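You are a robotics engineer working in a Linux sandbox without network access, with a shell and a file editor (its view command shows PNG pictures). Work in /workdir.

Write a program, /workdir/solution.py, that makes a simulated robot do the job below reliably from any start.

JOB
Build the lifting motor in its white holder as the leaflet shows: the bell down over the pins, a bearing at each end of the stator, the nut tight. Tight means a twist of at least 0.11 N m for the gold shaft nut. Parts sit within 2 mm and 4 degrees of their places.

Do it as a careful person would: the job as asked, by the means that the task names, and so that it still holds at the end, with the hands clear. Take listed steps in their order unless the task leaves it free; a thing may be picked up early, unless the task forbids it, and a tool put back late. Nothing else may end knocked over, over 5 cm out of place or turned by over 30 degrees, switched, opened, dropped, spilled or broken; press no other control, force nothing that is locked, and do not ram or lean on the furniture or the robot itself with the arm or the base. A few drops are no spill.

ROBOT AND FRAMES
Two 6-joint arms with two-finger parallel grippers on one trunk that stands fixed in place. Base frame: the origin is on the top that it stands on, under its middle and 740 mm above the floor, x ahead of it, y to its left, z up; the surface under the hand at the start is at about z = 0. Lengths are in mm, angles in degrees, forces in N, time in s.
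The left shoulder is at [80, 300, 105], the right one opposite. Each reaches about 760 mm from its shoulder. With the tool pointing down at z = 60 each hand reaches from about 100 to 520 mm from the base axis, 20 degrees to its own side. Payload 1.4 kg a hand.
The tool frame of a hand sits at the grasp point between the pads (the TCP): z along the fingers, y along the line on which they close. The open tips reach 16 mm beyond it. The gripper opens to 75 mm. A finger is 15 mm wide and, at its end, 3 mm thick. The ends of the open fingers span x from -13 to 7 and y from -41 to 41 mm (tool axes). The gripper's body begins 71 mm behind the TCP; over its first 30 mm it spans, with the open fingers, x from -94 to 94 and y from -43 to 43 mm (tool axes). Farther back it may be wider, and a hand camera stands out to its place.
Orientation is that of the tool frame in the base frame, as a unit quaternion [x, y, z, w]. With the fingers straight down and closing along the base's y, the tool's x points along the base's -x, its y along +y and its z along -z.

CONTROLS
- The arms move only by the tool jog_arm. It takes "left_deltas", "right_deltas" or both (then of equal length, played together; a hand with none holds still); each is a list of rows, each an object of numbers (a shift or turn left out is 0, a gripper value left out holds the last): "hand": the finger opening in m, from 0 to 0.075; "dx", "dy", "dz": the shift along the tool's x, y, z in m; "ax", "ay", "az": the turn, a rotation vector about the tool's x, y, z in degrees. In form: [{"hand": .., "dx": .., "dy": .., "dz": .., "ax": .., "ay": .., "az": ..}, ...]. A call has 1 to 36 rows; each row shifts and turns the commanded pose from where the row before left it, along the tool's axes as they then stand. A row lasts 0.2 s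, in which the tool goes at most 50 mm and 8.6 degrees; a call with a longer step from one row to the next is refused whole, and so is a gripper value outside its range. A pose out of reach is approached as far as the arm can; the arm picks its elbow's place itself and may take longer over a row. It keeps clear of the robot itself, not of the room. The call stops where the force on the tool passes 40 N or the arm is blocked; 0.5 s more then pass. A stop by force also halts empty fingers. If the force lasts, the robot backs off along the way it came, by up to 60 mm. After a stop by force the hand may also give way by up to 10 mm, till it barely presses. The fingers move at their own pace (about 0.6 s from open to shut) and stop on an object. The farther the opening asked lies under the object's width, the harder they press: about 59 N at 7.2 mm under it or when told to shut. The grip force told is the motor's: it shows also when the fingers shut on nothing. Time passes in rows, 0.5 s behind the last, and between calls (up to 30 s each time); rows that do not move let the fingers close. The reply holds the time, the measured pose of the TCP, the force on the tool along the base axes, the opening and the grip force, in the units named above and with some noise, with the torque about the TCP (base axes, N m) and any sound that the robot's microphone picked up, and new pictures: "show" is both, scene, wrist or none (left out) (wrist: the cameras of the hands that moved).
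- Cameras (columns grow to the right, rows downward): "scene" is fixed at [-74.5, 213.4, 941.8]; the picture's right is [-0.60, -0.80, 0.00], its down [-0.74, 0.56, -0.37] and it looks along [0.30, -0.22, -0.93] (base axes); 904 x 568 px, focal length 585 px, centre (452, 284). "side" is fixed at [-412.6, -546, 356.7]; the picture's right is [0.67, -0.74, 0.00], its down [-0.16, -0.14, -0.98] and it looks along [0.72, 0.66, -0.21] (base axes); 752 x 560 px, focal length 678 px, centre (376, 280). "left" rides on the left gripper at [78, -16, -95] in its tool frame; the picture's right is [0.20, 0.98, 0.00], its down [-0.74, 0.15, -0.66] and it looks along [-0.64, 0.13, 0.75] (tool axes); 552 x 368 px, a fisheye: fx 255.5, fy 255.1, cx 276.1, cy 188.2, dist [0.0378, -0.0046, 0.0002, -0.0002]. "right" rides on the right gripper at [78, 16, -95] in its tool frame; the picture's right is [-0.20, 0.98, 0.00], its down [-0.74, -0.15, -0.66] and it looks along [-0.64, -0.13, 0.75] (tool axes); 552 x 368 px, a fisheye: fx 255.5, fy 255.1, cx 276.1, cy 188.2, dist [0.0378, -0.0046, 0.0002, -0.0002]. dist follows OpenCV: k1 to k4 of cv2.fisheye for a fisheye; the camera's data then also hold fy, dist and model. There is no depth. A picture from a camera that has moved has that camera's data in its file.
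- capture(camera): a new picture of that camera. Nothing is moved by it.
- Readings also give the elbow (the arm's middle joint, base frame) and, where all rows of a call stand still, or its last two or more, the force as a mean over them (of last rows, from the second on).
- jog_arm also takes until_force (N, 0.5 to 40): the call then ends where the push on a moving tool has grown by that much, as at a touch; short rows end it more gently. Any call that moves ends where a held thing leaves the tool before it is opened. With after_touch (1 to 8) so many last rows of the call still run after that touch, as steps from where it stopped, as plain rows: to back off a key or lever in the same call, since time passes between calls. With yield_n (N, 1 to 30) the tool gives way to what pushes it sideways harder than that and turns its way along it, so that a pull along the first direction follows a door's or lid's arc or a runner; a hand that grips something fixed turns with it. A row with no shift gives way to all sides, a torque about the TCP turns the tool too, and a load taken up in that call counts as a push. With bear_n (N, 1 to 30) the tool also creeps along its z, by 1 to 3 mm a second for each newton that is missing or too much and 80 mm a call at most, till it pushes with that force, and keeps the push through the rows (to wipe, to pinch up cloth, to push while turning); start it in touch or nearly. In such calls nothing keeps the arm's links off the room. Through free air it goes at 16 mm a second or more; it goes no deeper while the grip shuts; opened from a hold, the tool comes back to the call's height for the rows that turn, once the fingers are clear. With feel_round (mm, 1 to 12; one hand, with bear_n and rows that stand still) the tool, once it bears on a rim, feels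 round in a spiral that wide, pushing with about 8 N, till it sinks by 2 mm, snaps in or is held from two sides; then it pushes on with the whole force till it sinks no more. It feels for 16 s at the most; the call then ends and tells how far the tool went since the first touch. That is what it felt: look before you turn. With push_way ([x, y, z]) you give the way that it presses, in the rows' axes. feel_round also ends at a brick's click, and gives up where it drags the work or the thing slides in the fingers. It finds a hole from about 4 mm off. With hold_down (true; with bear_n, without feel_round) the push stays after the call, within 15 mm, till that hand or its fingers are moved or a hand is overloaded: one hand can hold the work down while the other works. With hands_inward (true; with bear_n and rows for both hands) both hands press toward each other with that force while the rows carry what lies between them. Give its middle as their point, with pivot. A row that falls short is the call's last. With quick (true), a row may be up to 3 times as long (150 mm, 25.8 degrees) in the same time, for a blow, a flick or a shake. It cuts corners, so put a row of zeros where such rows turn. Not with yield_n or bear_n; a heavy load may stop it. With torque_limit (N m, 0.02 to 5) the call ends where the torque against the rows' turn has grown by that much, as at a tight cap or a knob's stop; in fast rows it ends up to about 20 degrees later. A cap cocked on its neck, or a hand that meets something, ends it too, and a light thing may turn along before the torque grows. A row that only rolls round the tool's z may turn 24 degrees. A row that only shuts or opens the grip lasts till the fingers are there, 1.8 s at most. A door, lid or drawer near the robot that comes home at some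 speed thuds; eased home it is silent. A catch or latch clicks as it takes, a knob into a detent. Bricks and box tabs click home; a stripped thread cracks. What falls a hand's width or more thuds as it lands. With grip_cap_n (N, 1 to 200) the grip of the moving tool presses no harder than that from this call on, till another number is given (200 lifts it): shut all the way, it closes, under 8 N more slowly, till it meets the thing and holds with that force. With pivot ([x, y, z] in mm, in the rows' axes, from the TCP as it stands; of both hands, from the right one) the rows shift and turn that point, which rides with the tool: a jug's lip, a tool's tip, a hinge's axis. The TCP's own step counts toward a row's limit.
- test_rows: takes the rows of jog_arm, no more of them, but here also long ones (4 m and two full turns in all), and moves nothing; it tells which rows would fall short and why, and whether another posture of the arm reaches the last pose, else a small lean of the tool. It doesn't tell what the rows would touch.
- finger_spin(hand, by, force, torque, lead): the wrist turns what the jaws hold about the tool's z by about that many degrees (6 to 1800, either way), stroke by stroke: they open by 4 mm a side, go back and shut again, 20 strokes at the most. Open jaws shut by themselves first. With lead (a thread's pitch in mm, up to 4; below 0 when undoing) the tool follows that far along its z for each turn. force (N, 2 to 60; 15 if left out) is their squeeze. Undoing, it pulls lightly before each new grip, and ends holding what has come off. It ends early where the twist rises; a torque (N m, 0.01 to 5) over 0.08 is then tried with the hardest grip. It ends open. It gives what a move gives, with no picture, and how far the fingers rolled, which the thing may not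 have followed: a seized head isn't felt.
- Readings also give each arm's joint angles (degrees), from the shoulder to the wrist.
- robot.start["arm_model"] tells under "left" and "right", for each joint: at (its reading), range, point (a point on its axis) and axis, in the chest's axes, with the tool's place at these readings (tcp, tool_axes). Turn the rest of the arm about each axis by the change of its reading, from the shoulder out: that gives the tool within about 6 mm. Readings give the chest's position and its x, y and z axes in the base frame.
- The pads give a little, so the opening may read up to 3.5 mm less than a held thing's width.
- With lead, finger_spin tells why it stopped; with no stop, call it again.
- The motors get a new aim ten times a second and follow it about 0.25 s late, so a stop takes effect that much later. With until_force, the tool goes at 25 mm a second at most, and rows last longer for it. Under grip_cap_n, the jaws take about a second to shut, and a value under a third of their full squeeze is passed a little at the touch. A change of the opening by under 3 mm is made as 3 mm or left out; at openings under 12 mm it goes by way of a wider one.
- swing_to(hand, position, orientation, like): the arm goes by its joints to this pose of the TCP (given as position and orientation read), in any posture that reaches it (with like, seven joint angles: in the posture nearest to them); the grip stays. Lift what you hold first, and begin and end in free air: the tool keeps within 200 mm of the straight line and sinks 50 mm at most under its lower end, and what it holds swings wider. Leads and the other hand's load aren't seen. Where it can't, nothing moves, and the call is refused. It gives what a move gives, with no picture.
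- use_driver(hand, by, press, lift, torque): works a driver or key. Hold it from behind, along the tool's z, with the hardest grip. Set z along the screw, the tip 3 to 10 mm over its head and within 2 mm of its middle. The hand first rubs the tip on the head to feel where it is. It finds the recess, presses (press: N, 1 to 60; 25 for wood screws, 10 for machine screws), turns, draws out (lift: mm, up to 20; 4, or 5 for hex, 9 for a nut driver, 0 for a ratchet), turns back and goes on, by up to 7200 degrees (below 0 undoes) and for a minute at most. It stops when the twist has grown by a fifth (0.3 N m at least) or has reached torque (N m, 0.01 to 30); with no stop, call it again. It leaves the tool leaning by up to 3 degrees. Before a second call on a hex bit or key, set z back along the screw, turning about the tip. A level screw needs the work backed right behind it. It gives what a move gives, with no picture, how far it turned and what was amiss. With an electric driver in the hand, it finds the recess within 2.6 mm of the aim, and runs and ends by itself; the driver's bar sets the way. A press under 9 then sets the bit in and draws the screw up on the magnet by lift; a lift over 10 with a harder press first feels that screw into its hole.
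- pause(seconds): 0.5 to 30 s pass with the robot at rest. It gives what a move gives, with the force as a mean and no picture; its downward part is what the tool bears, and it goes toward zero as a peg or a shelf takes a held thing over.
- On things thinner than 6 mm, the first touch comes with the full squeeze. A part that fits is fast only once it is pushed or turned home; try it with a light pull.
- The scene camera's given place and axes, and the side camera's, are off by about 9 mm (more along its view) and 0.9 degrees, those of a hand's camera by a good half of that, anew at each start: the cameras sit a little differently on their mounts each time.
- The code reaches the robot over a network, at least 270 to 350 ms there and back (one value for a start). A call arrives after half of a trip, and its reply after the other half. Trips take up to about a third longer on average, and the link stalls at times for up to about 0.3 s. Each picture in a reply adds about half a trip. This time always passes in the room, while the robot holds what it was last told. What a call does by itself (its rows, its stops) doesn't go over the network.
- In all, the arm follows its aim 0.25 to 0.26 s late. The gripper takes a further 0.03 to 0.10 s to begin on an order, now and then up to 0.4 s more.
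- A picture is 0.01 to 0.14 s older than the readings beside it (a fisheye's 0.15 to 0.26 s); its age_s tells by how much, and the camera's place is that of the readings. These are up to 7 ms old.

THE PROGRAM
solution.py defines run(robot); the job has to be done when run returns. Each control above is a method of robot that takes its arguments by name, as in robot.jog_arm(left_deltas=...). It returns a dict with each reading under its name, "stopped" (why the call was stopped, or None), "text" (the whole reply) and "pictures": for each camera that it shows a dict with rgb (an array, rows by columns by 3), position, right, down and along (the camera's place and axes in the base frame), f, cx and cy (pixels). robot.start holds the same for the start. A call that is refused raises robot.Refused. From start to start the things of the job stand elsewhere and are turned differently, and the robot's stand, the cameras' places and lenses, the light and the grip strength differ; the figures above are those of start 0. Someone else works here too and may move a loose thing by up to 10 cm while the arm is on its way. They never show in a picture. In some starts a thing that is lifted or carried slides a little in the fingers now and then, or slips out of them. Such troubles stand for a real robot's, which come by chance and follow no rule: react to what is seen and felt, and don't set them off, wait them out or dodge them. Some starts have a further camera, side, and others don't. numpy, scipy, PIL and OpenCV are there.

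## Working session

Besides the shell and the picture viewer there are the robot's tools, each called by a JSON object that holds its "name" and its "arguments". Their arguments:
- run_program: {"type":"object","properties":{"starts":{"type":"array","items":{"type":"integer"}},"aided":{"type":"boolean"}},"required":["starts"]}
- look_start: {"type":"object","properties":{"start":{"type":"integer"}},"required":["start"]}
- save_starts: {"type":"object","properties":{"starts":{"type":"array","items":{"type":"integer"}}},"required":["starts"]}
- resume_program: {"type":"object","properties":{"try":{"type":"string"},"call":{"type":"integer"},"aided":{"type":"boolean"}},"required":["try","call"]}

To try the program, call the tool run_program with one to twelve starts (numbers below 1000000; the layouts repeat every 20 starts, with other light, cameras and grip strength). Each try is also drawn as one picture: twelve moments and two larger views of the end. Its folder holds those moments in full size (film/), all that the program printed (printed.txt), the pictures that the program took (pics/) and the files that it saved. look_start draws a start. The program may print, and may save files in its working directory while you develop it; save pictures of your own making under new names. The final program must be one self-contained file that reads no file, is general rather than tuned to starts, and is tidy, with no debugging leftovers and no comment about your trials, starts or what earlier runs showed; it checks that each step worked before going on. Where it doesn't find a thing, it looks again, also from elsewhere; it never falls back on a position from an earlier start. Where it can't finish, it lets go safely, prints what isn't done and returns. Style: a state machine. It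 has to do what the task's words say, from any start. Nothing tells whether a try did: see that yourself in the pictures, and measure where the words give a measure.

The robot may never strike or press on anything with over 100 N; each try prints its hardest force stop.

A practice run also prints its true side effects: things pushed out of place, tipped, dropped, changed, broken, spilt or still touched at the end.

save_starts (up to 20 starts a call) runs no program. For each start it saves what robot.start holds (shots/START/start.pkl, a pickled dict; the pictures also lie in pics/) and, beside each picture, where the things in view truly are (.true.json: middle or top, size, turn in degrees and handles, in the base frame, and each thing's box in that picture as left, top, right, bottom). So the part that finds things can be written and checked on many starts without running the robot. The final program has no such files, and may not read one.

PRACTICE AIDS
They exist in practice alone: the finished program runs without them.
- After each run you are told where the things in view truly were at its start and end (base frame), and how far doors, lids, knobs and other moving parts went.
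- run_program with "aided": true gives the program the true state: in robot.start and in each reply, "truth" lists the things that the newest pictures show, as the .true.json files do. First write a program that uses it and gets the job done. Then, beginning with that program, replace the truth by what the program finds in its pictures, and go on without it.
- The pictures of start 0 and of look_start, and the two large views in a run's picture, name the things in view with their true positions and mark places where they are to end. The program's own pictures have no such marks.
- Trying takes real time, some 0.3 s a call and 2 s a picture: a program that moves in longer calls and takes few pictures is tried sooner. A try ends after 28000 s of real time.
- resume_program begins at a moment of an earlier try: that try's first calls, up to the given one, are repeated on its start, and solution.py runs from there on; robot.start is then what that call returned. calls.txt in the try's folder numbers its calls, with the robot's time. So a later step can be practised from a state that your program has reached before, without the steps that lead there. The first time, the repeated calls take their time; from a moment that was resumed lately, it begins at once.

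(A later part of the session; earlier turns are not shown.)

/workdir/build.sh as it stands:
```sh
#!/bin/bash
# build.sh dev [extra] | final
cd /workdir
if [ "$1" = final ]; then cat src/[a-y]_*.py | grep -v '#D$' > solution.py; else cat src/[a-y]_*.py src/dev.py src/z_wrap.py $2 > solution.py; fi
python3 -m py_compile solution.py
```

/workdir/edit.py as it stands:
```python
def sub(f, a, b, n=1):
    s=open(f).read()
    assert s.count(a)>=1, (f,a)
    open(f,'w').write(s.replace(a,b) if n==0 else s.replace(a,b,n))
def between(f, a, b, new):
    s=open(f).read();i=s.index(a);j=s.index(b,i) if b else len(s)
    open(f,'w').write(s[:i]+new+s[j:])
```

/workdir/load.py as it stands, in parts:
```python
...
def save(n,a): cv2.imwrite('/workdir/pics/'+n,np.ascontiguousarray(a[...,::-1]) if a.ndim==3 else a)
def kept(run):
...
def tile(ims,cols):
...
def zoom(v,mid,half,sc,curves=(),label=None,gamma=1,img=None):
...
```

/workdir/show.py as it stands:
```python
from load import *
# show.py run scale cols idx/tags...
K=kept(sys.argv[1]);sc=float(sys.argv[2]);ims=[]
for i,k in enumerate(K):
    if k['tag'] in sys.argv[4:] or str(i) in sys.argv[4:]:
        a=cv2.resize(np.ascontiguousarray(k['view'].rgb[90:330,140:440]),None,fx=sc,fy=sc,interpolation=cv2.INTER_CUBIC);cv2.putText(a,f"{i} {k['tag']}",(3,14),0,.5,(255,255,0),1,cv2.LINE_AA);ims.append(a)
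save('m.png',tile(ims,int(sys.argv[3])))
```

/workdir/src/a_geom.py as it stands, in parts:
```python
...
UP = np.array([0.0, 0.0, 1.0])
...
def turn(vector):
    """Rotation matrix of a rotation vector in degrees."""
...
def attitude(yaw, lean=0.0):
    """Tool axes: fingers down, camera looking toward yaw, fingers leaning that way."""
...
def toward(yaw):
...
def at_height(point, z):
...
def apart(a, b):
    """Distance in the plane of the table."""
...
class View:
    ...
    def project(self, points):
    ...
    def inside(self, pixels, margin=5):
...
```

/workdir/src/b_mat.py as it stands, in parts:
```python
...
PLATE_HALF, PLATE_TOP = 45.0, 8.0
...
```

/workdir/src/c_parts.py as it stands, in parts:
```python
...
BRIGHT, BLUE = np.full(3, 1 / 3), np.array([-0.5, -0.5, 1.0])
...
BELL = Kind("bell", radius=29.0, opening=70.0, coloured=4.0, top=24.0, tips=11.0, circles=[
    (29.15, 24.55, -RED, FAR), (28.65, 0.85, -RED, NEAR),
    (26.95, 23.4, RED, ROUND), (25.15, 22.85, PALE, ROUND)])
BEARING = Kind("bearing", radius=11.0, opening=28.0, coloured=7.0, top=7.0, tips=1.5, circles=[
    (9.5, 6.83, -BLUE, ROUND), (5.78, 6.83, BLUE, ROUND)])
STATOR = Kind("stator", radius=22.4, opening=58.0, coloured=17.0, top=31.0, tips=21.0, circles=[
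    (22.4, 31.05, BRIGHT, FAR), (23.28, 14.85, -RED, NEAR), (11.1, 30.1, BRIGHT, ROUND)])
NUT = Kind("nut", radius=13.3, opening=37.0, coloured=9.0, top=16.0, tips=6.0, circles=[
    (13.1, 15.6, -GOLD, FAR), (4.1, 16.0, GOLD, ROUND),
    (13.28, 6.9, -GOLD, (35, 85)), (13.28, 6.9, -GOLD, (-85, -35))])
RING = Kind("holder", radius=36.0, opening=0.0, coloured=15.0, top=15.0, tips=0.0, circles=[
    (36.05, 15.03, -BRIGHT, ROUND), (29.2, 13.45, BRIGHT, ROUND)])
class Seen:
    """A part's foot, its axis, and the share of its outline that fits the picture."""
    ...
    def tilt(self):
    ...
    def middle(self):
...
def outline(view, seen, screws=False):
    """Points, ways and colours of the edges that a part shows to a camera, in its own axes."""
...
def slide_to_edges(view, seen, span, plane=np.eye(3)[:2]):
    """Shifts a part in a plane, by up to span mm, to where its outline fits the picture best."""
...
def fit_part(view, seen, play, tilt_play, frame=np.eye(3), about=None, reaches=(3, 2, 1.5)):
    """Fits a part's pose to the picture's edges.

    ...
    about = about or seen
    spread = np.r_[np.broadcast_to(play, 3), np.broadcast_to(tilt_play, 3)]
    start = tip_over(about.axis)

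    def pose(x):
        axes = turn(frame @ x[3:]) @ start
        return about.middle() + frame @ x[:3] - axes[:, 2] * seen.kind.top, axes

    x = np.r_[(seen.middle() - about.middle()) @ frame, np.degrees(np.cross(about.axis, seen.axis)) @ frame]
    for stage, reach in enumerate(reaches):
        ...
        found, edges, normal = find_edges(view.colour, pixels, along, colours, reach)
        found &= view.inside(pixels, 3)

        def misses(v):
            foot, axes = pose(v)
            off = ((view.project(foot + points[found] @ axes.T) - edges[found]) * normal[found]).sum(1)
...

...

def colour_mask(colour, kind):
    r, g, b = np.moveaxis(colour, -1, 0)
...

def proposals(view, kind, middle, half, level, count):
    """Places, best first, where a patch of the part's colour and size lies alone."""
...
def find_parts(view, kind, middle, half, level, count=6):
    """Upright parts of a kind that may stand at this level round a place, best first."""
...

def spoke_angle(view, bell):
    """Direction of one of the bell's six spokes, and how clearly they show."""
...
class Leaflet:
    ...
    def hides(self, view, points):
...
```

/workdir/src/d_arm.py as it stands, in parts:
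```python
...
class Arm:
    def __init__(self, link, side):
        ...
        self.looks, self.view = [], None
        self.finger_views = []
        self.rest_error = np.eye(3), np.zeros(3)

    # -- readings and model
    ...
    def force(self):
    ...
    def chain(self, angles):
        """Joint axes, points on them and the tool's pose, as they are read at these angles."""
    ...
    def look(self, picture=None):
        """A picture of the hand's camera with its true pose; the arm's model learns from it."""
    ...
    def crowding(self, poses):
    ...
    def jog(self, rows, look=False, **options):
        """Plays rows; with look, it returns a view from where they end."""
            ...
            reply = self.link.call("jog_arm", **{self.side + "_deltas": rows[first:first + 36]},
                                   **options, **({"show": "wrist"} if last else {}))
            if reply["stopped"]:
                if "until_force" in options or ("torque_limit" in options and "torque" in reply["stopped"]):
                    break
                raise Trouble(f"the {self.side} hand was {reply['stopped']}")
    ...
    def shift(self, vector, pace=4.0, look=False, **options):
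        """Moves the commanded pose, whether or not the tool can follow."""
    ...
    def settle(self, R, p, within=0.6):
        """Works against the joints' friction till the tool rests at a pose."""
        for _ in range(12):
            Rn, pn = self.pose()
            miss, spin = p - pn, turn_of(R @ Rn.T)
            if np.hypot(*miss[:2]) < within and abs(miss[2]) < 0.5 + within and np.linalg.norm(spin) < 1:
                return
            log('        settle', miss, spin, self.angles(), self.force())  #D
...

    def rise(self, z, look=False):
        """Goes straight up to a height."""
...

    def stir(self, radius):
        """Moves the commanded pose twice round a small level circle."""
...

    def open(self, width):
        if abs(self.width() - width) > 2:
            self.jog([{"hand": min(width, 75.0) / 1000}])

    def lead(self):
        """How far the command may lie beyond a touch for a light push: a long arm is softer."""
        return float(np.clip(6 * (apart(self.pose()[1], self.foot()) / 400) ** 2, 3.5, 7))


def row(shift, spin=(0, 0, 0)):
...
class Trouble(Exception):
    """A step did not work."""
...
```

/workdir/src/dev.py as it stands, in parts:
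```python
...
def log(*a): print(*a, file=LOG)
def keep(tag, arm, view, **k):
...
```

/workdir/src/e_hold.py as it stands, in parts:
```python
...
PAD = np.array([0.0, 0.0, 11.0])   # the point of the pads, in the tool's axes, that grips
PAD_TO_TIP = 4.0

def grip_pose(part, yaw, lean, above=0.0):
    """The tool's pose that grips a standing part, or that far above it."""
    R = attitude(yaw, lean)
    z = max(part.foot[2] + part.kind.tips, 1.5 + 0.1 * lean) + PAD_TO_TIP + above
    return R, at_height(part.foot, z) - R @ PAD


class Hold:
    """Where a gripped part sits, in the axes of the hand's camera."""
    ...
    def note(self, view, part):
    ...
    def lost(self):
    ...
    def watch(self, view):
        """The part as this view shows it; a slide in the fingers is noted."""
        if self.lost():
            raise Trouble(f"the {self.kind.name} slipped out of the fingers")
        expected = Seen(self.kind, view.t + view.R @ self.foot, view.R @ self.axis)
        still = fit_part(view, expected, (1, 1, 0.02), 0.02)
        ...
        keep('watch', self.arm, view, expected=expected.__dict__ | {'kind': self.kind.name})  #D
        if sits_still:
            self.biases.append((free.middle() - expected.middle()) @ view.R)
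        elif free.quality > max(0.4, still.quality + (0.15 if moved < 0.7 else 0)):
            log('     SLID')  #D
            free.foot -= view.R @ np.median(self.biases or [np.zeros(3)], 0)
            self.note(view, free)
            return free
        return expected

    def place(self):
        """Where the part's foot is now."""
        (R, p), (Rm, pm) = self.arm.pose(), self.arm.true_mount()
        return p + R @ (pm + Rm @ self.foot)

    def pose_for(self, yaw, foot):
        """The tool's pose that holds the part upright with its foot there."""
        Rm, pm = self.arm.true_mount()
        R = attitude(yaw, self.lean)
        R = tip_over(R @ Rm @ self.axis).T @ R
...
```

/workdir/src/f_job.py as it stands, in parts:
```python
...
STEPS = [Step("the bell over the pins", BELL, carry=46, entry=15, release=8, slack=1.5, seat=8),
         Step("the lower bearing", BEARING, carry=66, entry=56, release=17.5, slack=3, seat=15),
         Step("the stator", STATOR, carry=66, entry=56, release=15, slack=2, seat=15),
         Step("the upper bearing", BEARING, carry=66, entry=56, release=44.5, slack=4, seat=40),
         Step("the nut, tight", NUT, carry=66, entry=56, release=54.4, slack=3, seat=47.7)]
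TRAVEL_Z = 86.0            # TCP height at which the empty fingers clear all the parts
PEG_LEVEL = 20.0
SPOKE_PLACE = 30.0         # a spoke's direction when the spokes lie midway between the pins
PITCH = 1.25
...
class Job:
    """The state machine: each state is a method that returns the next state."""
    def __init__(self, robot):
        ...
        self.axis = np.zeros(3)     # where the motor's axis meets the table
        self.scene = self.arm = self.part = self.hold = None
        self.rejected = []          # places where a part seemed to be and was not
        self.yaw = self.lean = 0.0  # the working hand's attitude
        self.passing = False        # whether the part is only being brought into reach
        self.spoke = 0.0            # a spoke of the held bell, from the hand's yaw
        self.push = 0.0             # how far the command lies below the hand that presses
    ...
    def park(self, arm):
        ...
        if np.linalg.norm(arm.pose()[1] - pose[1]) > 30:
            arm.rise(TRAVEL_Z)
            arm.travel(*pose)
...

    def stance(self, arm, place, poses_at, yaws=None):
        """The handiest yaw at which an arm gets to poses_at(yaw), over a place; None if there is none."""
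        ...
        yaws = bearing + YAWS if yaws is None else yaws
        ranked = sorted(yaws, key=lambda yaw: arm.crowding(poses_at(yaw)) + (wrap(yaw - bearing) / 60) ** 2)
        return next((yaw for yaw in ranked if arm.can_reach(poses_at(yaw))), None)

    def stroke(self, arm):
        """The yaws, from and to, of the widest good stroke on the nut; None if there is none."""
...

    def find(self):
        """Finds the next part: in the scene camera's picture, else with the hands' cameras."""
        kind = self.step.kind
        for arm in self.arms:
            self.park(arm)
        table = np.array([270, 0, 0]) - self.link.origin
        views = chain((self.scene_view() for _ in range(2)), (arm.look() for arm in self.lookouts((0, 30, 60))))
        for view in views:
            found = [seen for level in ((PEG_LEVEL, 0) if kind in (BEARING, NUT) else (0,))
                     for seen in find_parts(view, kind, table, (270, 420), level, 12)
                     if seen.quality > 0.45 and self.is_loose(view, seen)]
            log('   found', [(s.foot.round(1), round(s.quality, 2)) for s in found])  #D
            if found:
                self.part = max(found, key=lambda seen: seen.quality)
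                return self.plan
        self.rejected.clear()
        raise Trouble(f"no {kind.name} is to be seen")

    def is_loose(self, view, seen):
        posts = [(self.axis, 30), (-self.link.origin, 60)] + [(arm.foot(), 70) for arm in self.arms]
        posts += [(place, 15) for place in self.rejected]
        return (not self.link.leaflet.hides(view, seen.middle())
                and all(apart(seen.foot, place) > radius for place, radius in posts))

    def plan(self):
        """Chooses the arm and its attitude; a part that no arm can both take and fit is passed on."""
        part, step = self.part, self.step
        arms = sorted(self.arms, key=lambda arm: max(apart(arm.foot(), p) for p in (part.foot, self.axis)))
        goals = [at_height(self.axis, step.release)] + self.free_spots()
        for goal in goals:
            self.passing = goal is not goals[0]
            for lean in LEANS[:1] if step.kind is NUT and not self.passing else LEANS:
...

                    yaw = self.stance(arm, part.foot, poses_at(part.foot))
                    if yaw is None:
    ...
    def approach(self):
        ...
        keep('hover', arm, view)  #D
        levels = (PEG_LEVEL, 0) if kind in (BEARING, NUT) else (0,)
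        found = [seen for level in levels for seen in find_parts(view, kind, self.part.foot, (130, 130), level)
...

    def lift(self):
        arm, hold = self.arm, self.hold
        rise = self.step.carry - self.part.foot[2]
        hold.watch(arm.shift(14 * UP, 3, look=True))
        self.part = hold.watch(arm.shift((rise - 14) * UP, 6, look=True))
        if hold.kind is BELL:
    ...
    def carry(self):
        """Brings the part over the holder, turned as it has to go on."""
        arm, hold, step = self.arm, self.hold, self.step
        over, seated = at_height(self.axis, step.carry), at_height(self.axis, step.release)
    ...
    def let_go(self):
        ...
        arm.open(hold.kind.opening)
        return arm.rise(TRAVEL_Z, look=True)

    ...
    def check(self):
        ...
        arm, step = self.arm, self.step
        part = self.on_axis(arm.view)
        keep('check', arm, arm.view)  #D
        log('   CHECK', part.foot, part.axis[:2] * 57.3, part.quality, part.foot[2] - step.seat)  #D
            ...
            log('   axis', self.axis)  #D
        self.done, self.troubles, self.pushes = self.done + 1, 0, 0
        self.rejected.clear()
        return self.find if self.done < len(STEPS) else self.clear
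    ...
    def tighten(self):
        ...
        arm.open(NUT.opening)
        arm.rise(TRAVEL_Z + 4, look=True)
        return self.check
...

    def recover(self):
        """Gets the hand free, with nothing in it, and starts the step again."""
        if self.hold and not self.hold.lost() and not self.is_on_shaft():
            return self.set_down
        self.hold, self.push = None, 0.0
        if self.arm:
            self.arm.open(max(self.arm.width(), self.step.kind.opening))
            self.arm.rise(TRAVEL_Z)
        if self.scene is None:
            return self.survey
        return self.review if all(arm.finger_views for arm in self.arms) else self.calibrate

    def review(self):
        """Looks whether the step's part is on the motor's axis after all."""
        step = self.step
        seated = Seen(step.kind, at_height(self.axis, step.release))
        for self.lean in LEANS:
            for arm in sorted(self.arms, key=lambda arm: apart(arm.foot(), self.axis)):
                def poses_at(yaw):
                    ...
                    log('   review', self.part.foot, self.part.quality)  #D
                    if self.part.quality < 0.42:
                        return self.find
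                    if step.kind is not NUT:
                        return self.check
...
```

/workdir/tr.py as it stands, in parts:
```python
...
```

```bash
cd /workdir && python3 tr.py 018_start29 9 5 'slipped out'; python3 tr.py 018_start16 6 1; grep CHECK runs/018_start16/log.txt; python3 - <<'EOF'
from load import *
K=kept('018_start29');print([(i,k['tag']) for i,k in enumerate(K)][:16])
K2=kept('018_start16');print([(i,k['tag']) for i,k in enumerate(K2) if k['tag']!='watch'][:30])
EOF
python3 show.py 018_start29 1.3 3 6 7 8 9 10 11
```

```text
== runs/018_start29/log.txt
 gripped [-87.23 145.75 0.03] 0.7125 56.4 [-87.24 145.55 25.39]
 watch [-87.23 145.75 0.03] [ 0.16 -0.05] still 0.01 0.71 slid [ 0.05 -0. -0.09] 0.1 0.72 [-0.04 -0.19 0.26] 56.4
 80.4 lift 45
 watch [-87.51 145.14 7.68] [0.42 0.52] still 0.55 0.16 slid [-0.14 0.01 5.74] -0.3 0.76 [ 0. -0.79 -2.49] 56.4
 SLID
 watch [-87.41 147.96 33.35] [0.39 0.29] still 0.09 0.76 slid [ 0.05 -0.04 -0. ] 0.0 0.76 [-0.03 -1.6 -2.29] 56.4
 85.7 carry 47
 watch [ 1.47 5.25 51.83] [-0.24 -0.91] still 0.17 0.78 slid [-0.18 -0.15 0.43] -0.2 0.77 [3.4 2.08 0.24] 56.4
 89.2 align 49
TROUBLE the bell slipped out of the fingers
 102.5 recover 62
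 111.6 review 64
 review [ 0.11 -0.92 7.33] 0.125
 115.1 find 67
== runs/018_start16/log.txt
 134.1 plan 80
 plan left lean 0 yaw -100.0 -60.87233158228578 [-0.62 -0.24 17.5 ]
 134.1 approach 82
 near [(array([161.2, 101.9, 20. ]), 0.75)] True
 143.7 grip 84
 pre [161.09 102.6 20. ] 0.4098360655737705 [-0.63 -1.38 -2.19] True
TROUBLE the bearing is no longer between the fingers
== runs/018_start16/log.txt
 167.1 plan 105
 plan left lean 0 yaw -100.0 -60.87233158228578 [-0.62 -0.24 17.5 ]
 167.1 approach 107
 near [(array([161.2, 101.9, 20. ]), 0.82)] True
 176.8 grip 109
 pre [160.77 102.32 20. ] 0.3770491803278688 [-0.39 0.21 -1.26] True
TROUBLE the bearing is no longer between the fingers
   CHECK [-0.13  0.21  7.1 ] [-0.45 -0.25] 0.81875 -0.8996200124409768
   CHECK [-0.13  0.34 16.75] [-0.66 -0.24] 0.8852459016393442 1.7482836489885756
   CHECK [-1.06 -0.84 15.61] [0.42 0.22] 0.8363636363636363 0.6080877826546747
   CHECK [-0.53 -0.3  44.39] [-0.46 -2.78] 1.0 4.3881966479512755
   CHECK [-0.43 -0.34 40.17] [-0.23  0.09] 0.8524590163934426 0.16757349787307874
   CHECK [-0.48  0.33 48.09] [ 0.08 -3.04] 0.48214285714285715 0.3876835701545076
[(0, 'hover'), (1, 'pre'), (2, 'pre'), (3, 'grip'), (4, 'watch'), (5, 'watch'), (6, 'watch'), (7, 'watch'), (8, 'review'), (9, 'review'), (10, 'review'), (11, 'review'), (12, 'review'), (13, 'review')]
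[(0, 'hover'), (1, 'hover'), (2, 'pre'), (3, 'pre'), (4, 'grip'), (17, 'check'), (18, 'hover'), (19, 'pre'), (20, 'review'), (21, 'hover'), (22, 'pre'), (23, 'review'), (24, 'hover'), (25, 'pre'), (26, 'pre'), (27, 'grip'), (43, 'check'), (44, 'hover'), (45, 'pre'), (46, 'pre'), (47, 'grip'), (60, 'check'), (61, 'hover'), (62, 'pre'), (63, 'pre'), (64, 'grip'), (77, 'check'), (78, 'check'), (79, 'hover'), (80, 'pre')]
```

View /workdir/pics/m.png

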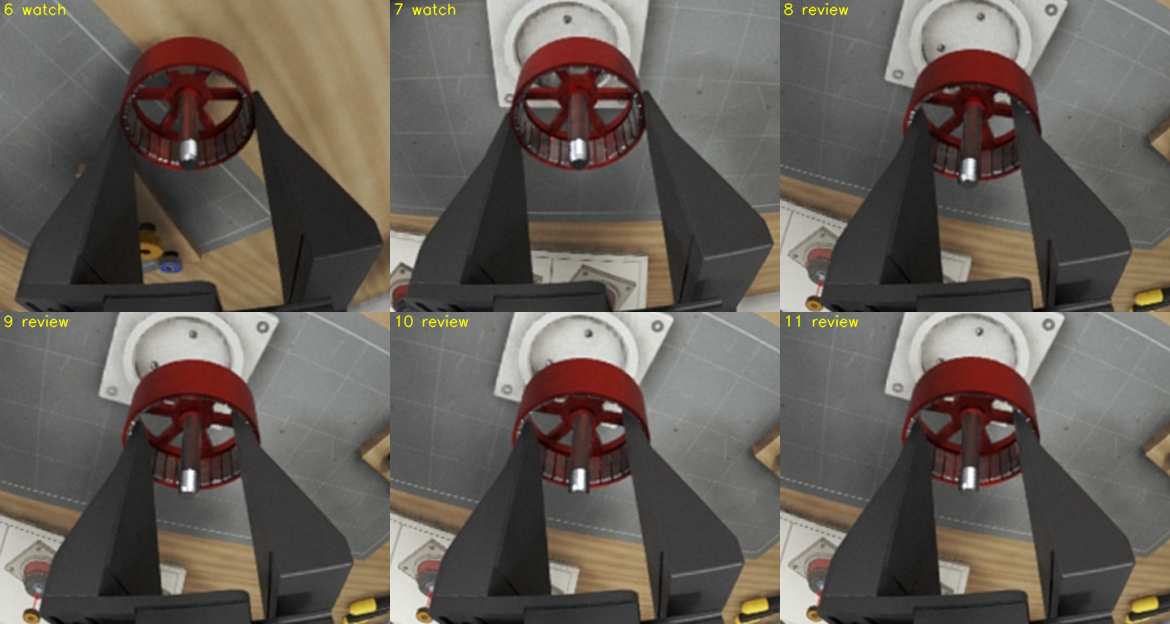

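```bash
cd /workdir && python3 - <<'EOF'
from load import *
K=kept('018_start16');ims=[]
for i in (18,19,22,25,26,77):
    v=K[i]['view'];p={18:(161.2,101.9,20),19:(161.2,101.9,20),22:(161.2,101.9,20),77:(-.5,-.3,44.4)}.get(i)
    if p is None: p=find_parts(v,BEARING,v.tool[1],(30,30),20)[0].foot
    s=fit_part(v,Seen(BEARING,p),(3,3,.1),.2);s2=fit_part(v,s,(5,5,8),8)
    pts=outline(v,s)[0]+s.foot
    print(i,s.foot,s.quality,s2.foot,s2.axis*57.3,s2.quality,v.locked)
    ims.append(zoom(v,v.project(s.middle()),40,5,[v.project(pts)],i))
save('m.png',tile(ims,3))
EOF
```

```text
18 [161.14 101.9   20.  ] 0.7704918032786885 [160.17 101.4   18.57] [ 4.59 -1.43 57.1 ] 0.7868852459016393 True
19 [160.96 101.76  20.  ] 0.36065573770491804 [161.73 104.91  25.65] [ 4.47 -2.55 57.07] 0.5409836065573771 True
22 [160.76 102.24  20.  ] 0.39344262295081966 [163.16 105.67  27.88] [-2.85  4.76 57.03] 0.5409836065573771 True
25 [155.16 201.91  20.02] 1.0 [154.89 201.93  20.49] [-0.12  0.08 57.3 ] 1.0 True
26 [155.17 201.88  20.  ] 1.0 [154.95 201.82  20.23] [ 0.41  0.65 57.29] 1.0 True
77 [-0.56 -0.68 44.39] 0.9508196721311475 [ 0.06 -0.77 43.31] [-1.8  -2.93 57.2 ] 1.0 True
```

View /workdir/pics/m.png

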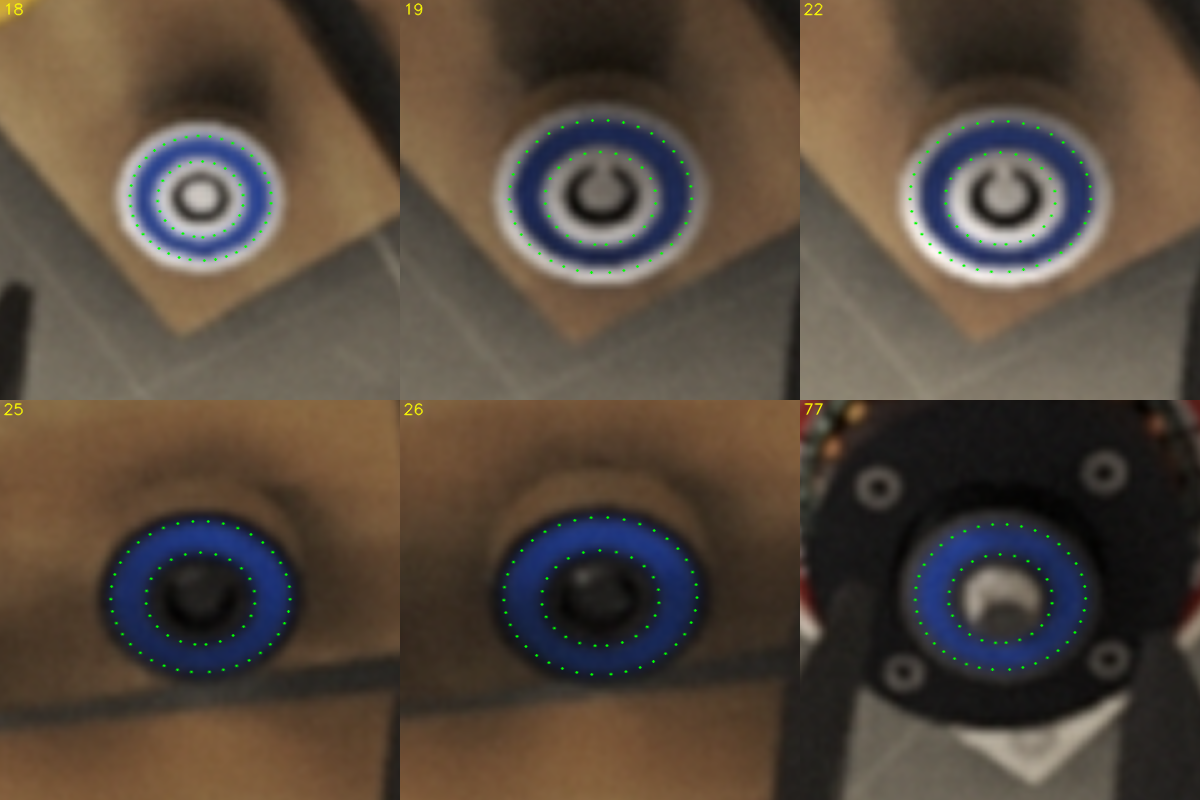

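```bash
cd /workdir && python3 - <<'EOF'
from edit import *
f='src/c_parts.py'
sub(f,"spread = np.r_[np.broadcast_to(play, 3), np.broadcast_to(tilt_play, 3)]","spread = np.r_[np.broadcast_to(play, 3), np.broadcast_to(tilt_play, 3), 0.7]")
sub(f,"axes = turn(frame @ x[3:]) @ start","axes = turn(frame @ x[3:6]) @ start")
sub(f,"np.degrees(np.cross(about.axis, seen.axis)) @ frame]","np.degrees(np.cross(about.axis, seen.axis)) @ frame, 0]")
between(f,"        def misses(v):\n            foot, axes = pose(v)","def colour_mask",'''        glare = colours[:, 2] * (seen.kind is BEARING)   # shining steel narrows the blue seal

        def offsets(v):
            foot, axes = pose(v)
            return ((view.project(foot + points @ axes.T) - edges) * normal).sum(1) + v[6] * glare

        def misses(v):
            off = offsets(v)[found]
            return np.r_[np.sign(off) * np.sqrt(np.log1p((off / 0.4) ** 2)) * 0.6, v / spread]

        x = least_squares(misses, x, x_scale=np.minimum(spread, 1), max_nfev=12).x
    foot, axes = pose(x)
    return Seen(seen.kind, foot, axes[:, 2], float((found & (np.abs(offsets(x)) < 0.7)).mean()))


''')
sub(f,'''        found &= view.inside(pixels, 3)

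''','''        found &= view.inside(pixels, 3)
''')
EOF
cat > t1.py <<'EOF'
from load import *
K=kept('018_start16')
for i in (18,19,22):
    v=K[i]['view'];s=fit_part(v,Seen(BEARING,(161.2,101.9,20)),(3,3,.1),.2);s2=fit_part(v,s,(5,5,8),8)
    print(i,s.foot,s.quality,s2.foot,s2.axis*57.3,s2.quality,v.locked)
for run in ('016_start6','017_start8','017_start4','016_start3'):
    out=[]
    for k in kept(run):
        if k['tag']=='watch' and k['expected']['kind']=='bearing':
            v=k['view'];e=Seen(BEARING,k['expected']['foot'],k['expected']['axis'])
            s=fit_part(v,e,(1,1,.02),.02);f=fit_part(v,e,(4,.3,8),(.3,4,.3),v.tool[0],e)
            out.append([np.linalg.norm(s.foot-e.foot),s.quality,*((f.middle()-e.middle())@v.tool[0])[::2]])
    o=np.array(out);print(run,o.min(0),o.max(0),o.mean(0),o.std(0))
EOF
python3 t1.py
cat > qstat.py <<'EOF'
import sys,glob,re,numpy as np,collections
np.set_printoptions(precision=2,suppress=True,linewidth=200)
Q=collections.defaultdict(list)
names=['bell','bearing','stator','bearing','nut']
for f in sorted(sum([glob.glob(f'runs/{a}*/log.txt') for a in sys.argv[1:]],[])):
    step=0
    for l in open(f):
        k=names[min(step,4)]
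        if m:=re.match(r'\s+(pre|gripped) \[.*?\] (\S+)',l): Q[k,m[1]].append(float(m[2]))
        if m:=re.match(r'\s+(CHECK|nut) \[.*?\] \[.*?\] (\S+) (\S+)',l):
            Q[k,m[1]].append(float(m[2]))
            if m[1]=='CHECK': Q[k,'dz'].append(float(m[3]));step+=float(m[3])<1.8 and float(m[2])>.4
        if m:=re.search(r'still (\S+) (\S+)',l): Q[k,'still'].append(float(m[2]));Q[k,'moved'].append(float(m[1]))
        if m:=re.match(r'\s+(found|near) (.*)',l):
            q=[float(x) for x in re.findall(r'\), ([\d.]+)\)',m[2])];Q[k,m[1]].append(max(q+[0]))
for k in sorted(Q): print(k,len(Q[k]),np.percentile(Q[k],[0,5,25,50,95,100]))
EOF
python3 qstat.py 017 018
```

```text
18 [161.31 102.02  20.  ] 0.8688524590163934 [161.07 101.91  20.05] [ 1.88  0.65 57.27] 0.9016393442622951 True
19 [161.33 102.17  20.  ] 0.5409836065573771 [161.84 103.02  20.8 ] [-1.58 -2.47 57.22] 0.6721311475409836 True
22 [161.22 102.15  20.  ] 0.5737704918032787 [160.99 101.95  19.39] [ 1.03 -0.82 57.28] 0.6065573770491803 True
016_start6 [ 0.05  0.59 -0.24 -1.33] [0.39 0.89 1.04 0.31] [ 0.21  0.76  0.36 -0.36] [0.12 0.09 0.34 0.51]
017_start8 [ 0.01  0.41 -1.74 -3.06] [0.94 1.   2.07 2.72] [ 0.26  0.77  0.33 -0.49] [0.23 0.17 0.91 1.37]
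017_start4 [ 0.03  0.38 -1.38 -1.92] [0.9  0.95 1.45 1.39] [ 0.34  0.61  0.12 -0.09] [0.25 0.18 0.64 0.92]
016_start3 [ 0.01  0.77 -0.4  -0.95] [0.17 1.   0.5  0.41] [ 0.1   0.97  0.17 -0.24] [0.03 0.07 0.26 0.33]
('bearing', 'CHECK') 39 [0.56 0.68 0.81 0.84 0.97 1.  ]
('bearing', 'dz') 39 [-1.56 -1.37 -0.58 -0.15  3.93  4.39]
('bearing', 'found') 37 [0.59 0.69 0.85 0.98 1.   1.  ]
('bearing', 'gripped') 35 [0.49 0.63 0.78 0.89 0.98 1.  ]
('bearing', 'moved') 444 [0.   0.01 0.05 0.09 0.44 1.07]
('bearing', 'near') 37 [0.75 0.96 1.   1.   1.   1.  ]
('bearing', 'pre') 72 [0.38 0.74 0.95 0.98 1.   1.  ]
('bearing', 'still') 444 [0.33 0.43 0.62 0.82 0.98 1.  ]
('bell', 'CHECK') 17 [0.76 0.78 0.84 0.86 0.91 0.92]
('bell', 'dz') 17 [-1.46 -1.41 -0.9  -0.72  0.14  0.78]
('bell', 'found') 68 [0.   0.   0.   0.   0.95 0.99]
('bell', 'gripped') 20 [0.69 0.69 0.73 0.75 0.83 0.85]
('bell', 'moved') 229 [0.   0.   0.06 0.1  0.4  1.75]
('bell', 'near') 22 [0.89 0.91 0.93 0.94 0.96 0.97]
('bell', 'pre') 40 [0.72 0.74 0.79 0.86 0.94 0.96]
('bell', 'still') 229 [0.16 0.58 0.68 0.72 0.8  0.85]
('nut', 'CHECK') 16 [0.48 0.51 0.59 0.64 0.75 0.75]
('nut', 'dz') 16 [-1.05 -0.86 -0.43 -0.04  0.49  0.78]
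('nut', 'found') 26 [0.7  0.7  0.73 0.77 0.88 0.95]
('nut', 'gripped') 26 [0.64 0.64 0.68 0.75 0.86 0.91]
('nut', 'moved') 261 [0.   0.01 0.07 0.15 0.45 2.3 ]
('nut', 'near') 27 [0.57 0.69 0.72 0.79 0.89 0.89]
('nut', 'nut') 309 [0.5  0.57 0.66 0.71 0.85 0.93]
('nut', 'pre') 52 [0.66 0.7  0.73 0.79 0.94 1.  ]
('nut', 'still') 261 [0.48 0.55 0.61 0.64 0.77 0.91]
('stator', 'CHECK') 17 [0.79 0.8  0.84 0.87 0.91 0.92]
('stator', 'dz') 17 [-0.34 -0.06  0.14  0.46  1.05  1.37]
('stator', 'found') 18 [0.57 0.58 0.73 0.91 0.96 0.99]
('stator', 'gripped') 18 [0.7  0.74 0.78 0.82 0.9  0.91]
('stator', 'moved') 246 [0.   0.   0.02 0.04 0.08 0.18]
('stator', 'near') 18 [0.85 0.87 0.89 0.92 0.95 0.96]
('stator', 'pre') 36 [0.8  0.81 0.83 0.87 0.93 0.95]
('stator', 'still') 246 [0.71 0.75 0.81 0.84 0.9  0.92]
```

```bash
cd /workdir && cat > t1.py <<'EOF'
from load import *
ims=[]
for run in ('017_start8','017_start4'):
    K=[k for k in kept(run) if k['tag']=='watch' and k['expected']['kind']=='bearing']
    sel=[]
    for k in K:
        v=k['view'];e=Seen(BEARING,k['expected']['foot'],k['expected']['axis'])
        s=fit_part(v,e,(1,1,.02),.02);sel.append((s.quality-np.linalg.norm(s.foot-e.foot)/2,v,e,s))
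    for _,v,e,s in sorted(sel,key=lambda x:x[0])[:4]:
        pts=outline(v,e)[0]@e.axes().T+e.foot
        ims.append(zoom(v,v.project(e.middle()),30,5,[v.project(pts)],'%.0f q%.2f m%.2f'%(e.foot[2],s.quality,np.linalg.norm(s.foot-e.foot))))
        b=(np.clip(v.colour@BLUE*400+60,0,255)).astype(np.uint8)
        ims.append(zoom(v,v.project(e.middle()),30,5,[v.project(pts)],img=np.dstack([b]*3)))
save('m.png',tile(ims,4))
EOF
python3 t1.py
```

```text
(no output)
```

View /workdir/pics/m.png

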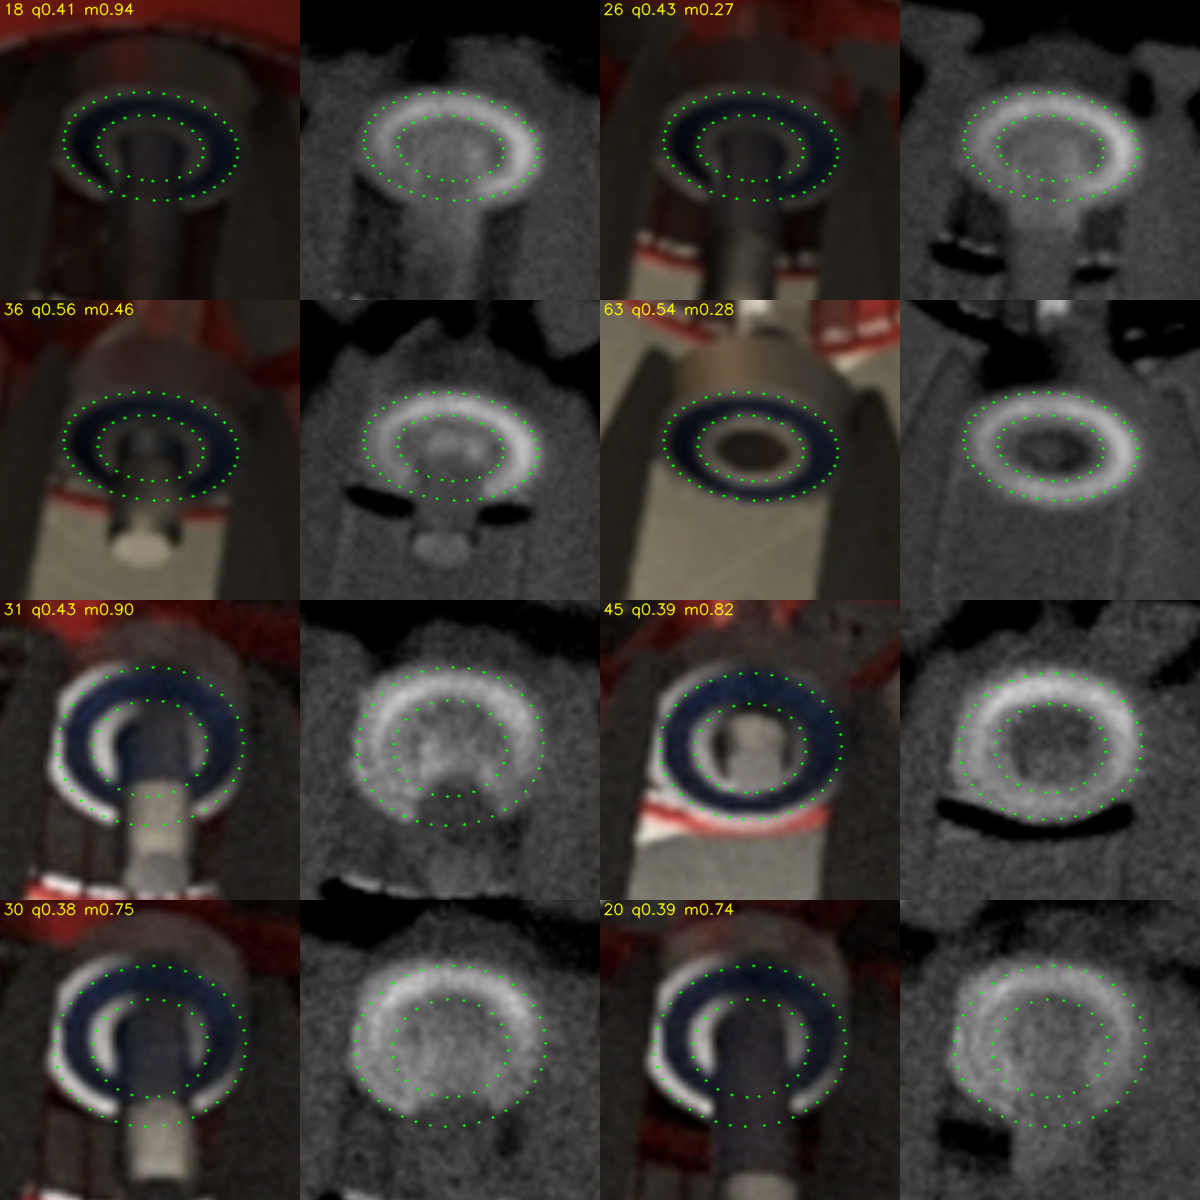

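```bash
cd /workdir && cat > t1.py <<'EOF'
from load import *
S=[]
for run in ('016_start6','017_start8','017_start4','018_start16','018_start19'):
    S.append([k for k in kept(run) if k['tag']=='watch' and k['expected']['kind']=='bearing'])
K16=kept('018_start16')
for c in (None,1.0,.4):
    print('c',c)
    def prep(v):
        if not hasattr(v,'c0'): v.c0=v.colour
        v.colour=v.c0 if c is None else (v.c0*(c+.5)/(v.c0.mean(2,keepdims=True)+c)).astype(np.float32)
    for i in (19,22):
        v=K16[i]['view'];prep(v);s=fit_part(v,Seen(BEARING,(161.2,101.9,20)),(3,3,.1),.2);print('  ',s.foot,round(s.quality,2),end='')
    print()
    for K in S:
        out=[]
        for k in K:
            v=k['view'];prep(v);e=Seen(BEARING,k['expected']['foot'],k['expected']['axis'])
            s=fit_part(v,e,(1,1,.02),.02);f=fit_part(v,e,(4,.3,8),(.3,4,.3),v.tool[0],e)
            out.append([np.linalg.norm(s.foot-e.foot),s.quality,*((f.middle()-e.middle())@v.tool[0])[::2]])
        o=np.array(out);print('  ',o.min(0)[1].round(2),o.max(0)[0].round(2),o.mean(0),o.std(0))
EOF
python3 t1.py
```

```text
c None
   [161.33 102.17  20.  ] 0.54   [161.22 102.15  20.  ] 0.57
   0.59 0.39 [ 0.21  0.76  0.36 -0.36] [0.12 0.09 0.34 0.51]
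   0.41 0.94 [ 0.26  0.77  0.33 -0.49] [0.23 0.17 0.91 1.37]
   0.38 0.9 [ 0.34  0.61  0.12 -0.09] [0.25 0.18 0.64 0.92]
   0.57 0.24 [ 0.13  0.87  0.23 -0.42] [0.07 0.11 0.22 0.37]
   0.64 0.09 [ 0.06  0.92  0.11 -0.24] [0.02 0.11 0.22 0.37]
c 1.0
   [161.36 102.    20.  ] 0.33   [161.32 102.02  20.  ] 0.28
   0.59 0.38 [ 0.27  0.75  0.37 -0.41] [0.06 0.08 0.38 0.51]
   0.36 0.82 [ 0.4   0.81  0.64 -1.03] [0.28 0.15 0.92 1.35]
   0.3 0.57 [ 0.29  0.63  0.11 -0.02] [0.17 0.17 0.36 0.71]
   0.61 0.26 [ 0.14  0.85  0.28 -0.45] [0.07 0.09 0.23 0.39]
   0.62 0.12 [ 0.07  0.88  0.06 -0.1 ] [0.03 0.09 0.28 0.45]
c 0.4
   [161.42 101.88  20.  ] 0.18   [161.42 101.97  20.  ] 0.2
   0.56 0.43 [ 0.31  0.69  0.39 -0.45] [0.06 0.1  0.44 0.6 ]
   0.36 0.83 [ 0.43  0.75  0.71 -1.15] [0.28 0.18 0.93 1.4 ]
   0.25 0.69 [ 0.3   0.61 -0.01  0.28] [0.17 0.18 0.41 0.69]
   0.56 0.28 [ 0.15  0.81  0.29 -0.4 ] [0.07 0.09 0.31 0.49]
   0.59 0.19 [ 0.11  0.84  0.18 -0.2 ] [0.05 0.08 0.35 0.56]
```

```bash
cd /workdir && python3 - <<'EOF'
from edit import *
f='src/c_parts.py'
sub(f,'''def spoke_angle(''','''def fit_leaning(view, seen):
    """Fits a part whose height and tilt are known only roughly."""
    axes = [seen.axis] + [turn(14 * toward(angle)) @ seen.axis for angle in range(0, 360, 60)]
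    guesses = [Seen(seen.kind, seen.foot + (seen.axis - axis) * seen.kind.top / 2, axis) for axis in axes]
    fits = [fit_part(view, slide_to_edges(view, guess, seen.kind.radius / 3), 8, 15, reaches=(4, 3, 2, 2, 1.5))
            for guess in guesses]
    return max(fits, key=lambda fit: fit.quality)


def find_strays(view, kind, middle, half):
    """Parts that have come to lie on something, or lean on it, best first."""
    found = [fit_leaning(view, Seen(kind, place)) for level in (0, 10, 20, 33, 46)
             for place in proposals(view, kind, middle, half, level, 2)]
    return sorted((seen for seen in found if seen.foot[2] > -3), key=lambda seen: -seen.quality)


def spoke_angle(''')

f='src/d_arm.py'
sub(f,'''        self.finger_views = []
''','''        self.finger_views = []
        self.hold = None
''')
sub(f,'''                                   **options, **({"show": "wrist"} if last else {}))
''','''                                   **options, **({"show": "wrist"} if last else {}))
            if self.hold and self.hold.lost():
                raise Trouble(f"the {self.hold.kind.name} slipped out of the fingers")
''')
sub(f,'''        for _ in range(12):
            Rn, pn = self.pose()
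''','''        for _ in range(12):
            Rn, pn = self.pose()
            if self.force()[2] > 16:
                raise Trouble(f"the {self.side} hand bears on something")
''')
between(f,'    def rise(self','    def stir(','''    def rise(self, z):
        """Goes straight up to a height."""
        for _ in range(2):
            if self.pose()[1][2] < z - 4:
                self.shift((z + 1 - self.pose()[1][2]) * UP, 6)

''')
between(f,'    def open(self','    def lead(','''    def open(self, width):
        before, width = self.width(), min(width, 75.0)
        if abs(before - width) > 2:
            self.jog([{"hand": width / 1000}])
            if self.width() < width - 5:
                self.jog([{"hand": before / 1000}])
                raise Trouble(f"the {self.side} hand's fingers don't open")

''')

f='src/e_hold.py'
between(f,'def grip_pose','class Hold','''def grip_pose(part, yaw, lean, above=0.0):
    """The tool's pose that grips a standing part, or that far above it."""
    R, pad = attitude(yaw, lean), part.foot + part.axis * (part.kind.tips + PAD_TO_TIP)
    return R, at_height(pad, max(pad[2], 1.5 + 0.1 * lean + PAD_TO_TIP) + above) - R @ PAD


''')
sub(f,'''        if self.lost():
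            raise Trouble(f"the {self.kind.name} slipped out of the fingers")
''','')
between(f,"        if sits_still:\n","    def place(",'''        if sits_still:
            self.biases.append((free.middle() - expected.middle()) @ view.R)
            return expected
        free.foot -= view.R @ np.median(self.biases or [np.zeros(3)], 0)
        if free.quality > max(0.45, still.quality + 0.04) and np.linalg.norm(free.foot - expected.foot) > 1.2:
            log('     SLID')  #D
            self.note(view, free)
            return free
        if max(still.quality, free.quality) < 0.25:
            turned = fit_leaning(view, expected)
            log('     SLID TURNED', turned.foot, turned.axis, turned.quality)  #D
            if turned.quality < 0.45:
                raise Trouble(f"the {self.kind.name} doesn't show in the fingers")
            self.note(view, turned)
            return turned
        return expected

''')

f='src/f_job.py'
s=open(f).read()
s=s.replace('self.scene = self.arm = self.part = self.hold = None','self.scene = self.arm = self.part = None')
s=s.replace('arm, hold = self.arm, self.hold','arm, hold = self.arm, self.arm.hold').replace('arm, hold, step = self.arm, self.hold, self.step','arm, hold, step = self.arm, self.arm.hold, self.step')
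s=s.replace('self.hold','self.arm.hold')
s=s.replace('''        self.arm.hold, self.part = Hold(arm, view, part, self.lean), part''','''        arm.hold, self.part = Hold(arm, view, part, self.lean), part''')
s=s.replace("            self.arm.hold, self.turned = None, 0.0","            arm.hold, self.turned = None, 0.0")
open(f,'w').write(s)
sub(f,'''        self.passing = False        # whether''','''        self.lost_at = None         # where the part left the fingers
        self.astray = False         # whether it lies on something, or leans
        self.passing = False        # whether''')
sub(f,'''    def stance(self, arm, place, poses_at, yaws=None):''','''    def stance(self, arm, place, poses_at, yaws=None, cost=lambda yaw: 0):''')
sub(f,"arm.crowding(poses_at(yaw)) + (wrap","arm.crowding(poses_at(yaw)) + cost(yaw) + (wrap")
sub(f,'''    def stroke(self, arm):''','''    def stubbing(self, part, yaw):
        """How deep the open fingertips would reach into the holder or the motor, round a loose part."""
        tips = [part.foot + toward(yaw + side) * (part.kind.radius + 12) - self.axis for side in (90, -90)]
        built = max([RING.top] + [step.seat + step.kind.top for step in STEPS[:self.done]])
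        heights = [built if apart(tip, (0, 0)) < BELL.radius + 7 else RING.top if apart(tip, (0, 0)) < RING.radius + 7
                   else PLATE_TOP * (np.abs(tip[:2]).max() < PLATE_HALF + 7) for tip in tips]
        return max(max(heights) - part.foot[2] - part.kind.tips, 0)

    def pick_out(self, view, place):
        """The step's part in a close view round a place: standing where such parts stand, or astray."""
        kind = self.step.kind
        found = [seen for level in LEVELS[kind] for seen in find_parts(view, kind, place, (130, 130), level)
                 if seen.quality > 0.55 and self.is_loose(view, seen) and apart(seen.foot, self.axis) > 40]
        self.astray = not found
        found = found or [seen for seen in find_strays(view, kind, place, (130, 130))
                          if seen.quality > 0.5 and self.is_loose(view, seen)]
        log('   near', [(s.foot.round(1), round(s.tilt()), round(s.quality, 2)) for s in found], view.locked, self.astray)  #D
        return max(found, key=lambda seen: seen.quality - min(apart(seen.foot, place), 40) / 200, default=None)

    def stroke(self, arm):''')
sub(f,"PEG_LEVEL = 20.0\n","LEVELS = {BELL: (0,), STATOR: (0,), BEARING: (20, 0), NUT: (20, 0)}   # on a peg, on the table\n")
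between(f,'    def find(self):','    def plan(self):','''    def find(self):
        """Finds the next part: in the scene camera's picture, else with the hands' cameras."""
        kind = self.step.kind
        for arm in self.arms:
            self.park(arm)
        table = np.array([270, 0, 0]) - self.link.origin
        views = chain((self.scene_view() for _ in range(2)), (arm.look() for arm in self.lookouts((0, 30, 60))))
        self.astray = False
        for view in views:
            found = [seen for level in LEVELS[kind] for seen in find_parts(view, kind, table, (270, 420), level, 12)
                     if seen.quality > 0.45 and self.is_loose(view, seen) and apart(seen.foot, self.axis) > 30]
            log('   found', [(s.foot.round(1), round(s.quality, 2)) for s in found])  #D
            if self.lost_at is not None:
                found = [seen for seen in found if apart(seen.foot, self.lost_at) < 150] or [Seen(kind, self.lost_at)]
                self.lost_at = None
            if found:
                self.part = max(found, key=lambda seen: seen.quality)
                return self.plan
        self.rejected.clear()
        raise Trouble(f"no {kind.name} is to be seen")

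    def is_loose(self, view, seen):
        posts = [(-self.link.origin, 60)] + [(arm.foot(), 70) for arm in self.arms]
        posts += [(place, 15) for place in self.rejected]
        return (not self.link.leaflet.hides(view, seen.middle())
                and all(apart(seen.foot, place) > radius for place, radius in posts))

''')
sub(f,'''        for goal in goals:
''','''        for goal in goals[self.astray:]:
''')
sub(f,'''yaw = self.stance(arm, part.foot, poses_at(part.foot))''','''yaw = self.stance(arm, part.foot, poses_at(part.foot), cost=lambda yaw: 5 * self.stubbing(part, yaw))''')
between(f,"        levels = (PEG_LEVEL, 0) if kind","    def lift(self):",'''        part, was_astray = self.pick_out(view, self.part.foot), self.astray
        if part is None:
            self.rejected.append(self.part.foot)
            return self.find
        moved, self.part = np.linalg.norm(part.foot - self.part.foot), part
        return self.plan if moved > 15 or (self.astray and not self.passing) else self.grip

    def grip(self):
        """Goes down round the part in two stages, looking each time, and shuts the fingers."""
        arm, part = self.arm, self.part
        kind = part.kind

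        def refit(view):
            if self.astray:
                return fit_leaning(view, part)
            return fit_part(view, slide_to_edges(view, part, 3), (3, 3, 0.1), 0.2)

        for above in (kind.top - kind.tips + 6, 0):
            arm.settle(*grip_pose(part, self.yaw, self.lean, above), within=1.5 if above else 0.6)
            part = refit(arm.look())
            keep('pre', arm, arm.view)  #D
            log('   pre', part.foot, part.quality, arm.view.tool[1] - grip_pose(part, self.yaw, self.lean, above)[1], arm.view.locked)  #D
            if part.quality < 0.38:
                raise Trouble(f"the {kind.name} is no longer between the fingers")
        arm.settle(*grip_pose(part, self.yaw, self.lean), within=0.7)
        part = refit(arm.jog([{"hand": 0.0}], look=True))
        keep('grip', arm, arm.view)  #D
        log('   gripped', part.foot, part.quality, arm.width(), arm.view.tool[1])  #D
        if not -4.5 < arm.width() - 2 * kind.radius < 1.5 or part.quality < 0.35:
            raise Trouble(f"the fingers didn't shut on the {kind.name}")
        arm.hold, self.part = Hold(arm, arm.view, part, self.lean), part
        return self.lift

''')
sub(f,"part, was_astray = self.pick_out(view, self.part.foot), self.astray","part = self.pick_out(view, self.part.foot)")
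sub(f,"self.part = hold.watch(arm.shift((rise - 14) * UP, 6, look=True))","self.part = hold.watch(arm.shift(max(rise - 14, 0) * UP, 6, look=True))")
sub(f,'''        self.arm.hold = None
        arm.open(hold.kind.opening)
        return arm.rise(TRAVEL_Z, look=True)

    def release(self):
        self.let_go()
        return self.check
''','''        arm.hold = None
        arm.open(hold.kind.opening)
        arm.rise(TRAVEL_Z)

    def release(self):
        self.let_go()
        return self.check
''')
sub(f,"part = self.on_axis(arm.view)\n        keep('check'","part = self.on_axis(arm.jog([], look=True))\n        keep('check'")
sub(f,"arm.rise(TRAVEL_Z, look=True)","arm.rise(TRAVEL_Z)")
sub(f,"arm.rise(TRAVEL_Z + 4, look=True)","arm.rise(TRAVEL_Z + 4)")
sub(f,'''        self.passing = False
        return self.grip''','''        self.astray, self.passing = True, False
        return self.grip''')
between(f,'    def recover(self):','    def review(self):','''    def recover(self):
        """Gets the hand free, with nothing in it, and starts the step again."""
        arm = self.arm
        if arm:
            if arm.hold and not arm.hold.lost() and not self.is_on_shaft():
                return self.set_down
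            if arm.hold:
                self.lost_at = at_height(arm.hold.place(), 0)
            arm.hold, self.push = None, 0.0
            arm.open(arm.width() + 7)
            arm.rise(TRAVEL_Z)
        if self.scene is None:
            return self.survey
        if not all(arm.finger_views for arm in self.arms):
            return self.calibrate
        return self.review if self.lost_at is None or apart(self.lost_at, self.axis) < 70 else self.find

''')
sub(f,'''                    if self.part.quality < 0.42:
                        return self.find
''','''                    if self.part.quality < 0.45 or apart(self.part.foot, self.axis) > 2.5:
                        self.part = self.pick_out(arm.view, self.axis)
                        return self.plan if self.part else self.find
''')
sub(f,'''        self.done, self.troubles, self.pushes = self.done + 1, 0, 0
''','''        self.done, self.troubles, self.pushes, self.lost_at = self.done + 1, 0, 0, None
''')
EOF
./build.sh dev; cat > exp_small.py <<'EOF'


# experiment: carry the small parts to and fro
_plan = Job.plan
N = [0]
def plan(self):
    self.astray_was, self.astray = self.astray, True
    state = _plan(self)
    self.astray = self.astray_was
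    return state
Job.plan = plan
_sd = Job.set_down
def set_down(self):
    s = _sd(self)
    N[0] += 1
    self.done = [4, 1][N[0] % 2]
    return s if N[0] < 8 else self.clear
Job.set_down = set_down
_cal = Job.calibrate
def calibrate(self):
    self.done = 4
    return _cal(self)
Job.calibrate = calibrate
EOF
./build.sh dev exp_small.py
```

```text
(no output)
```

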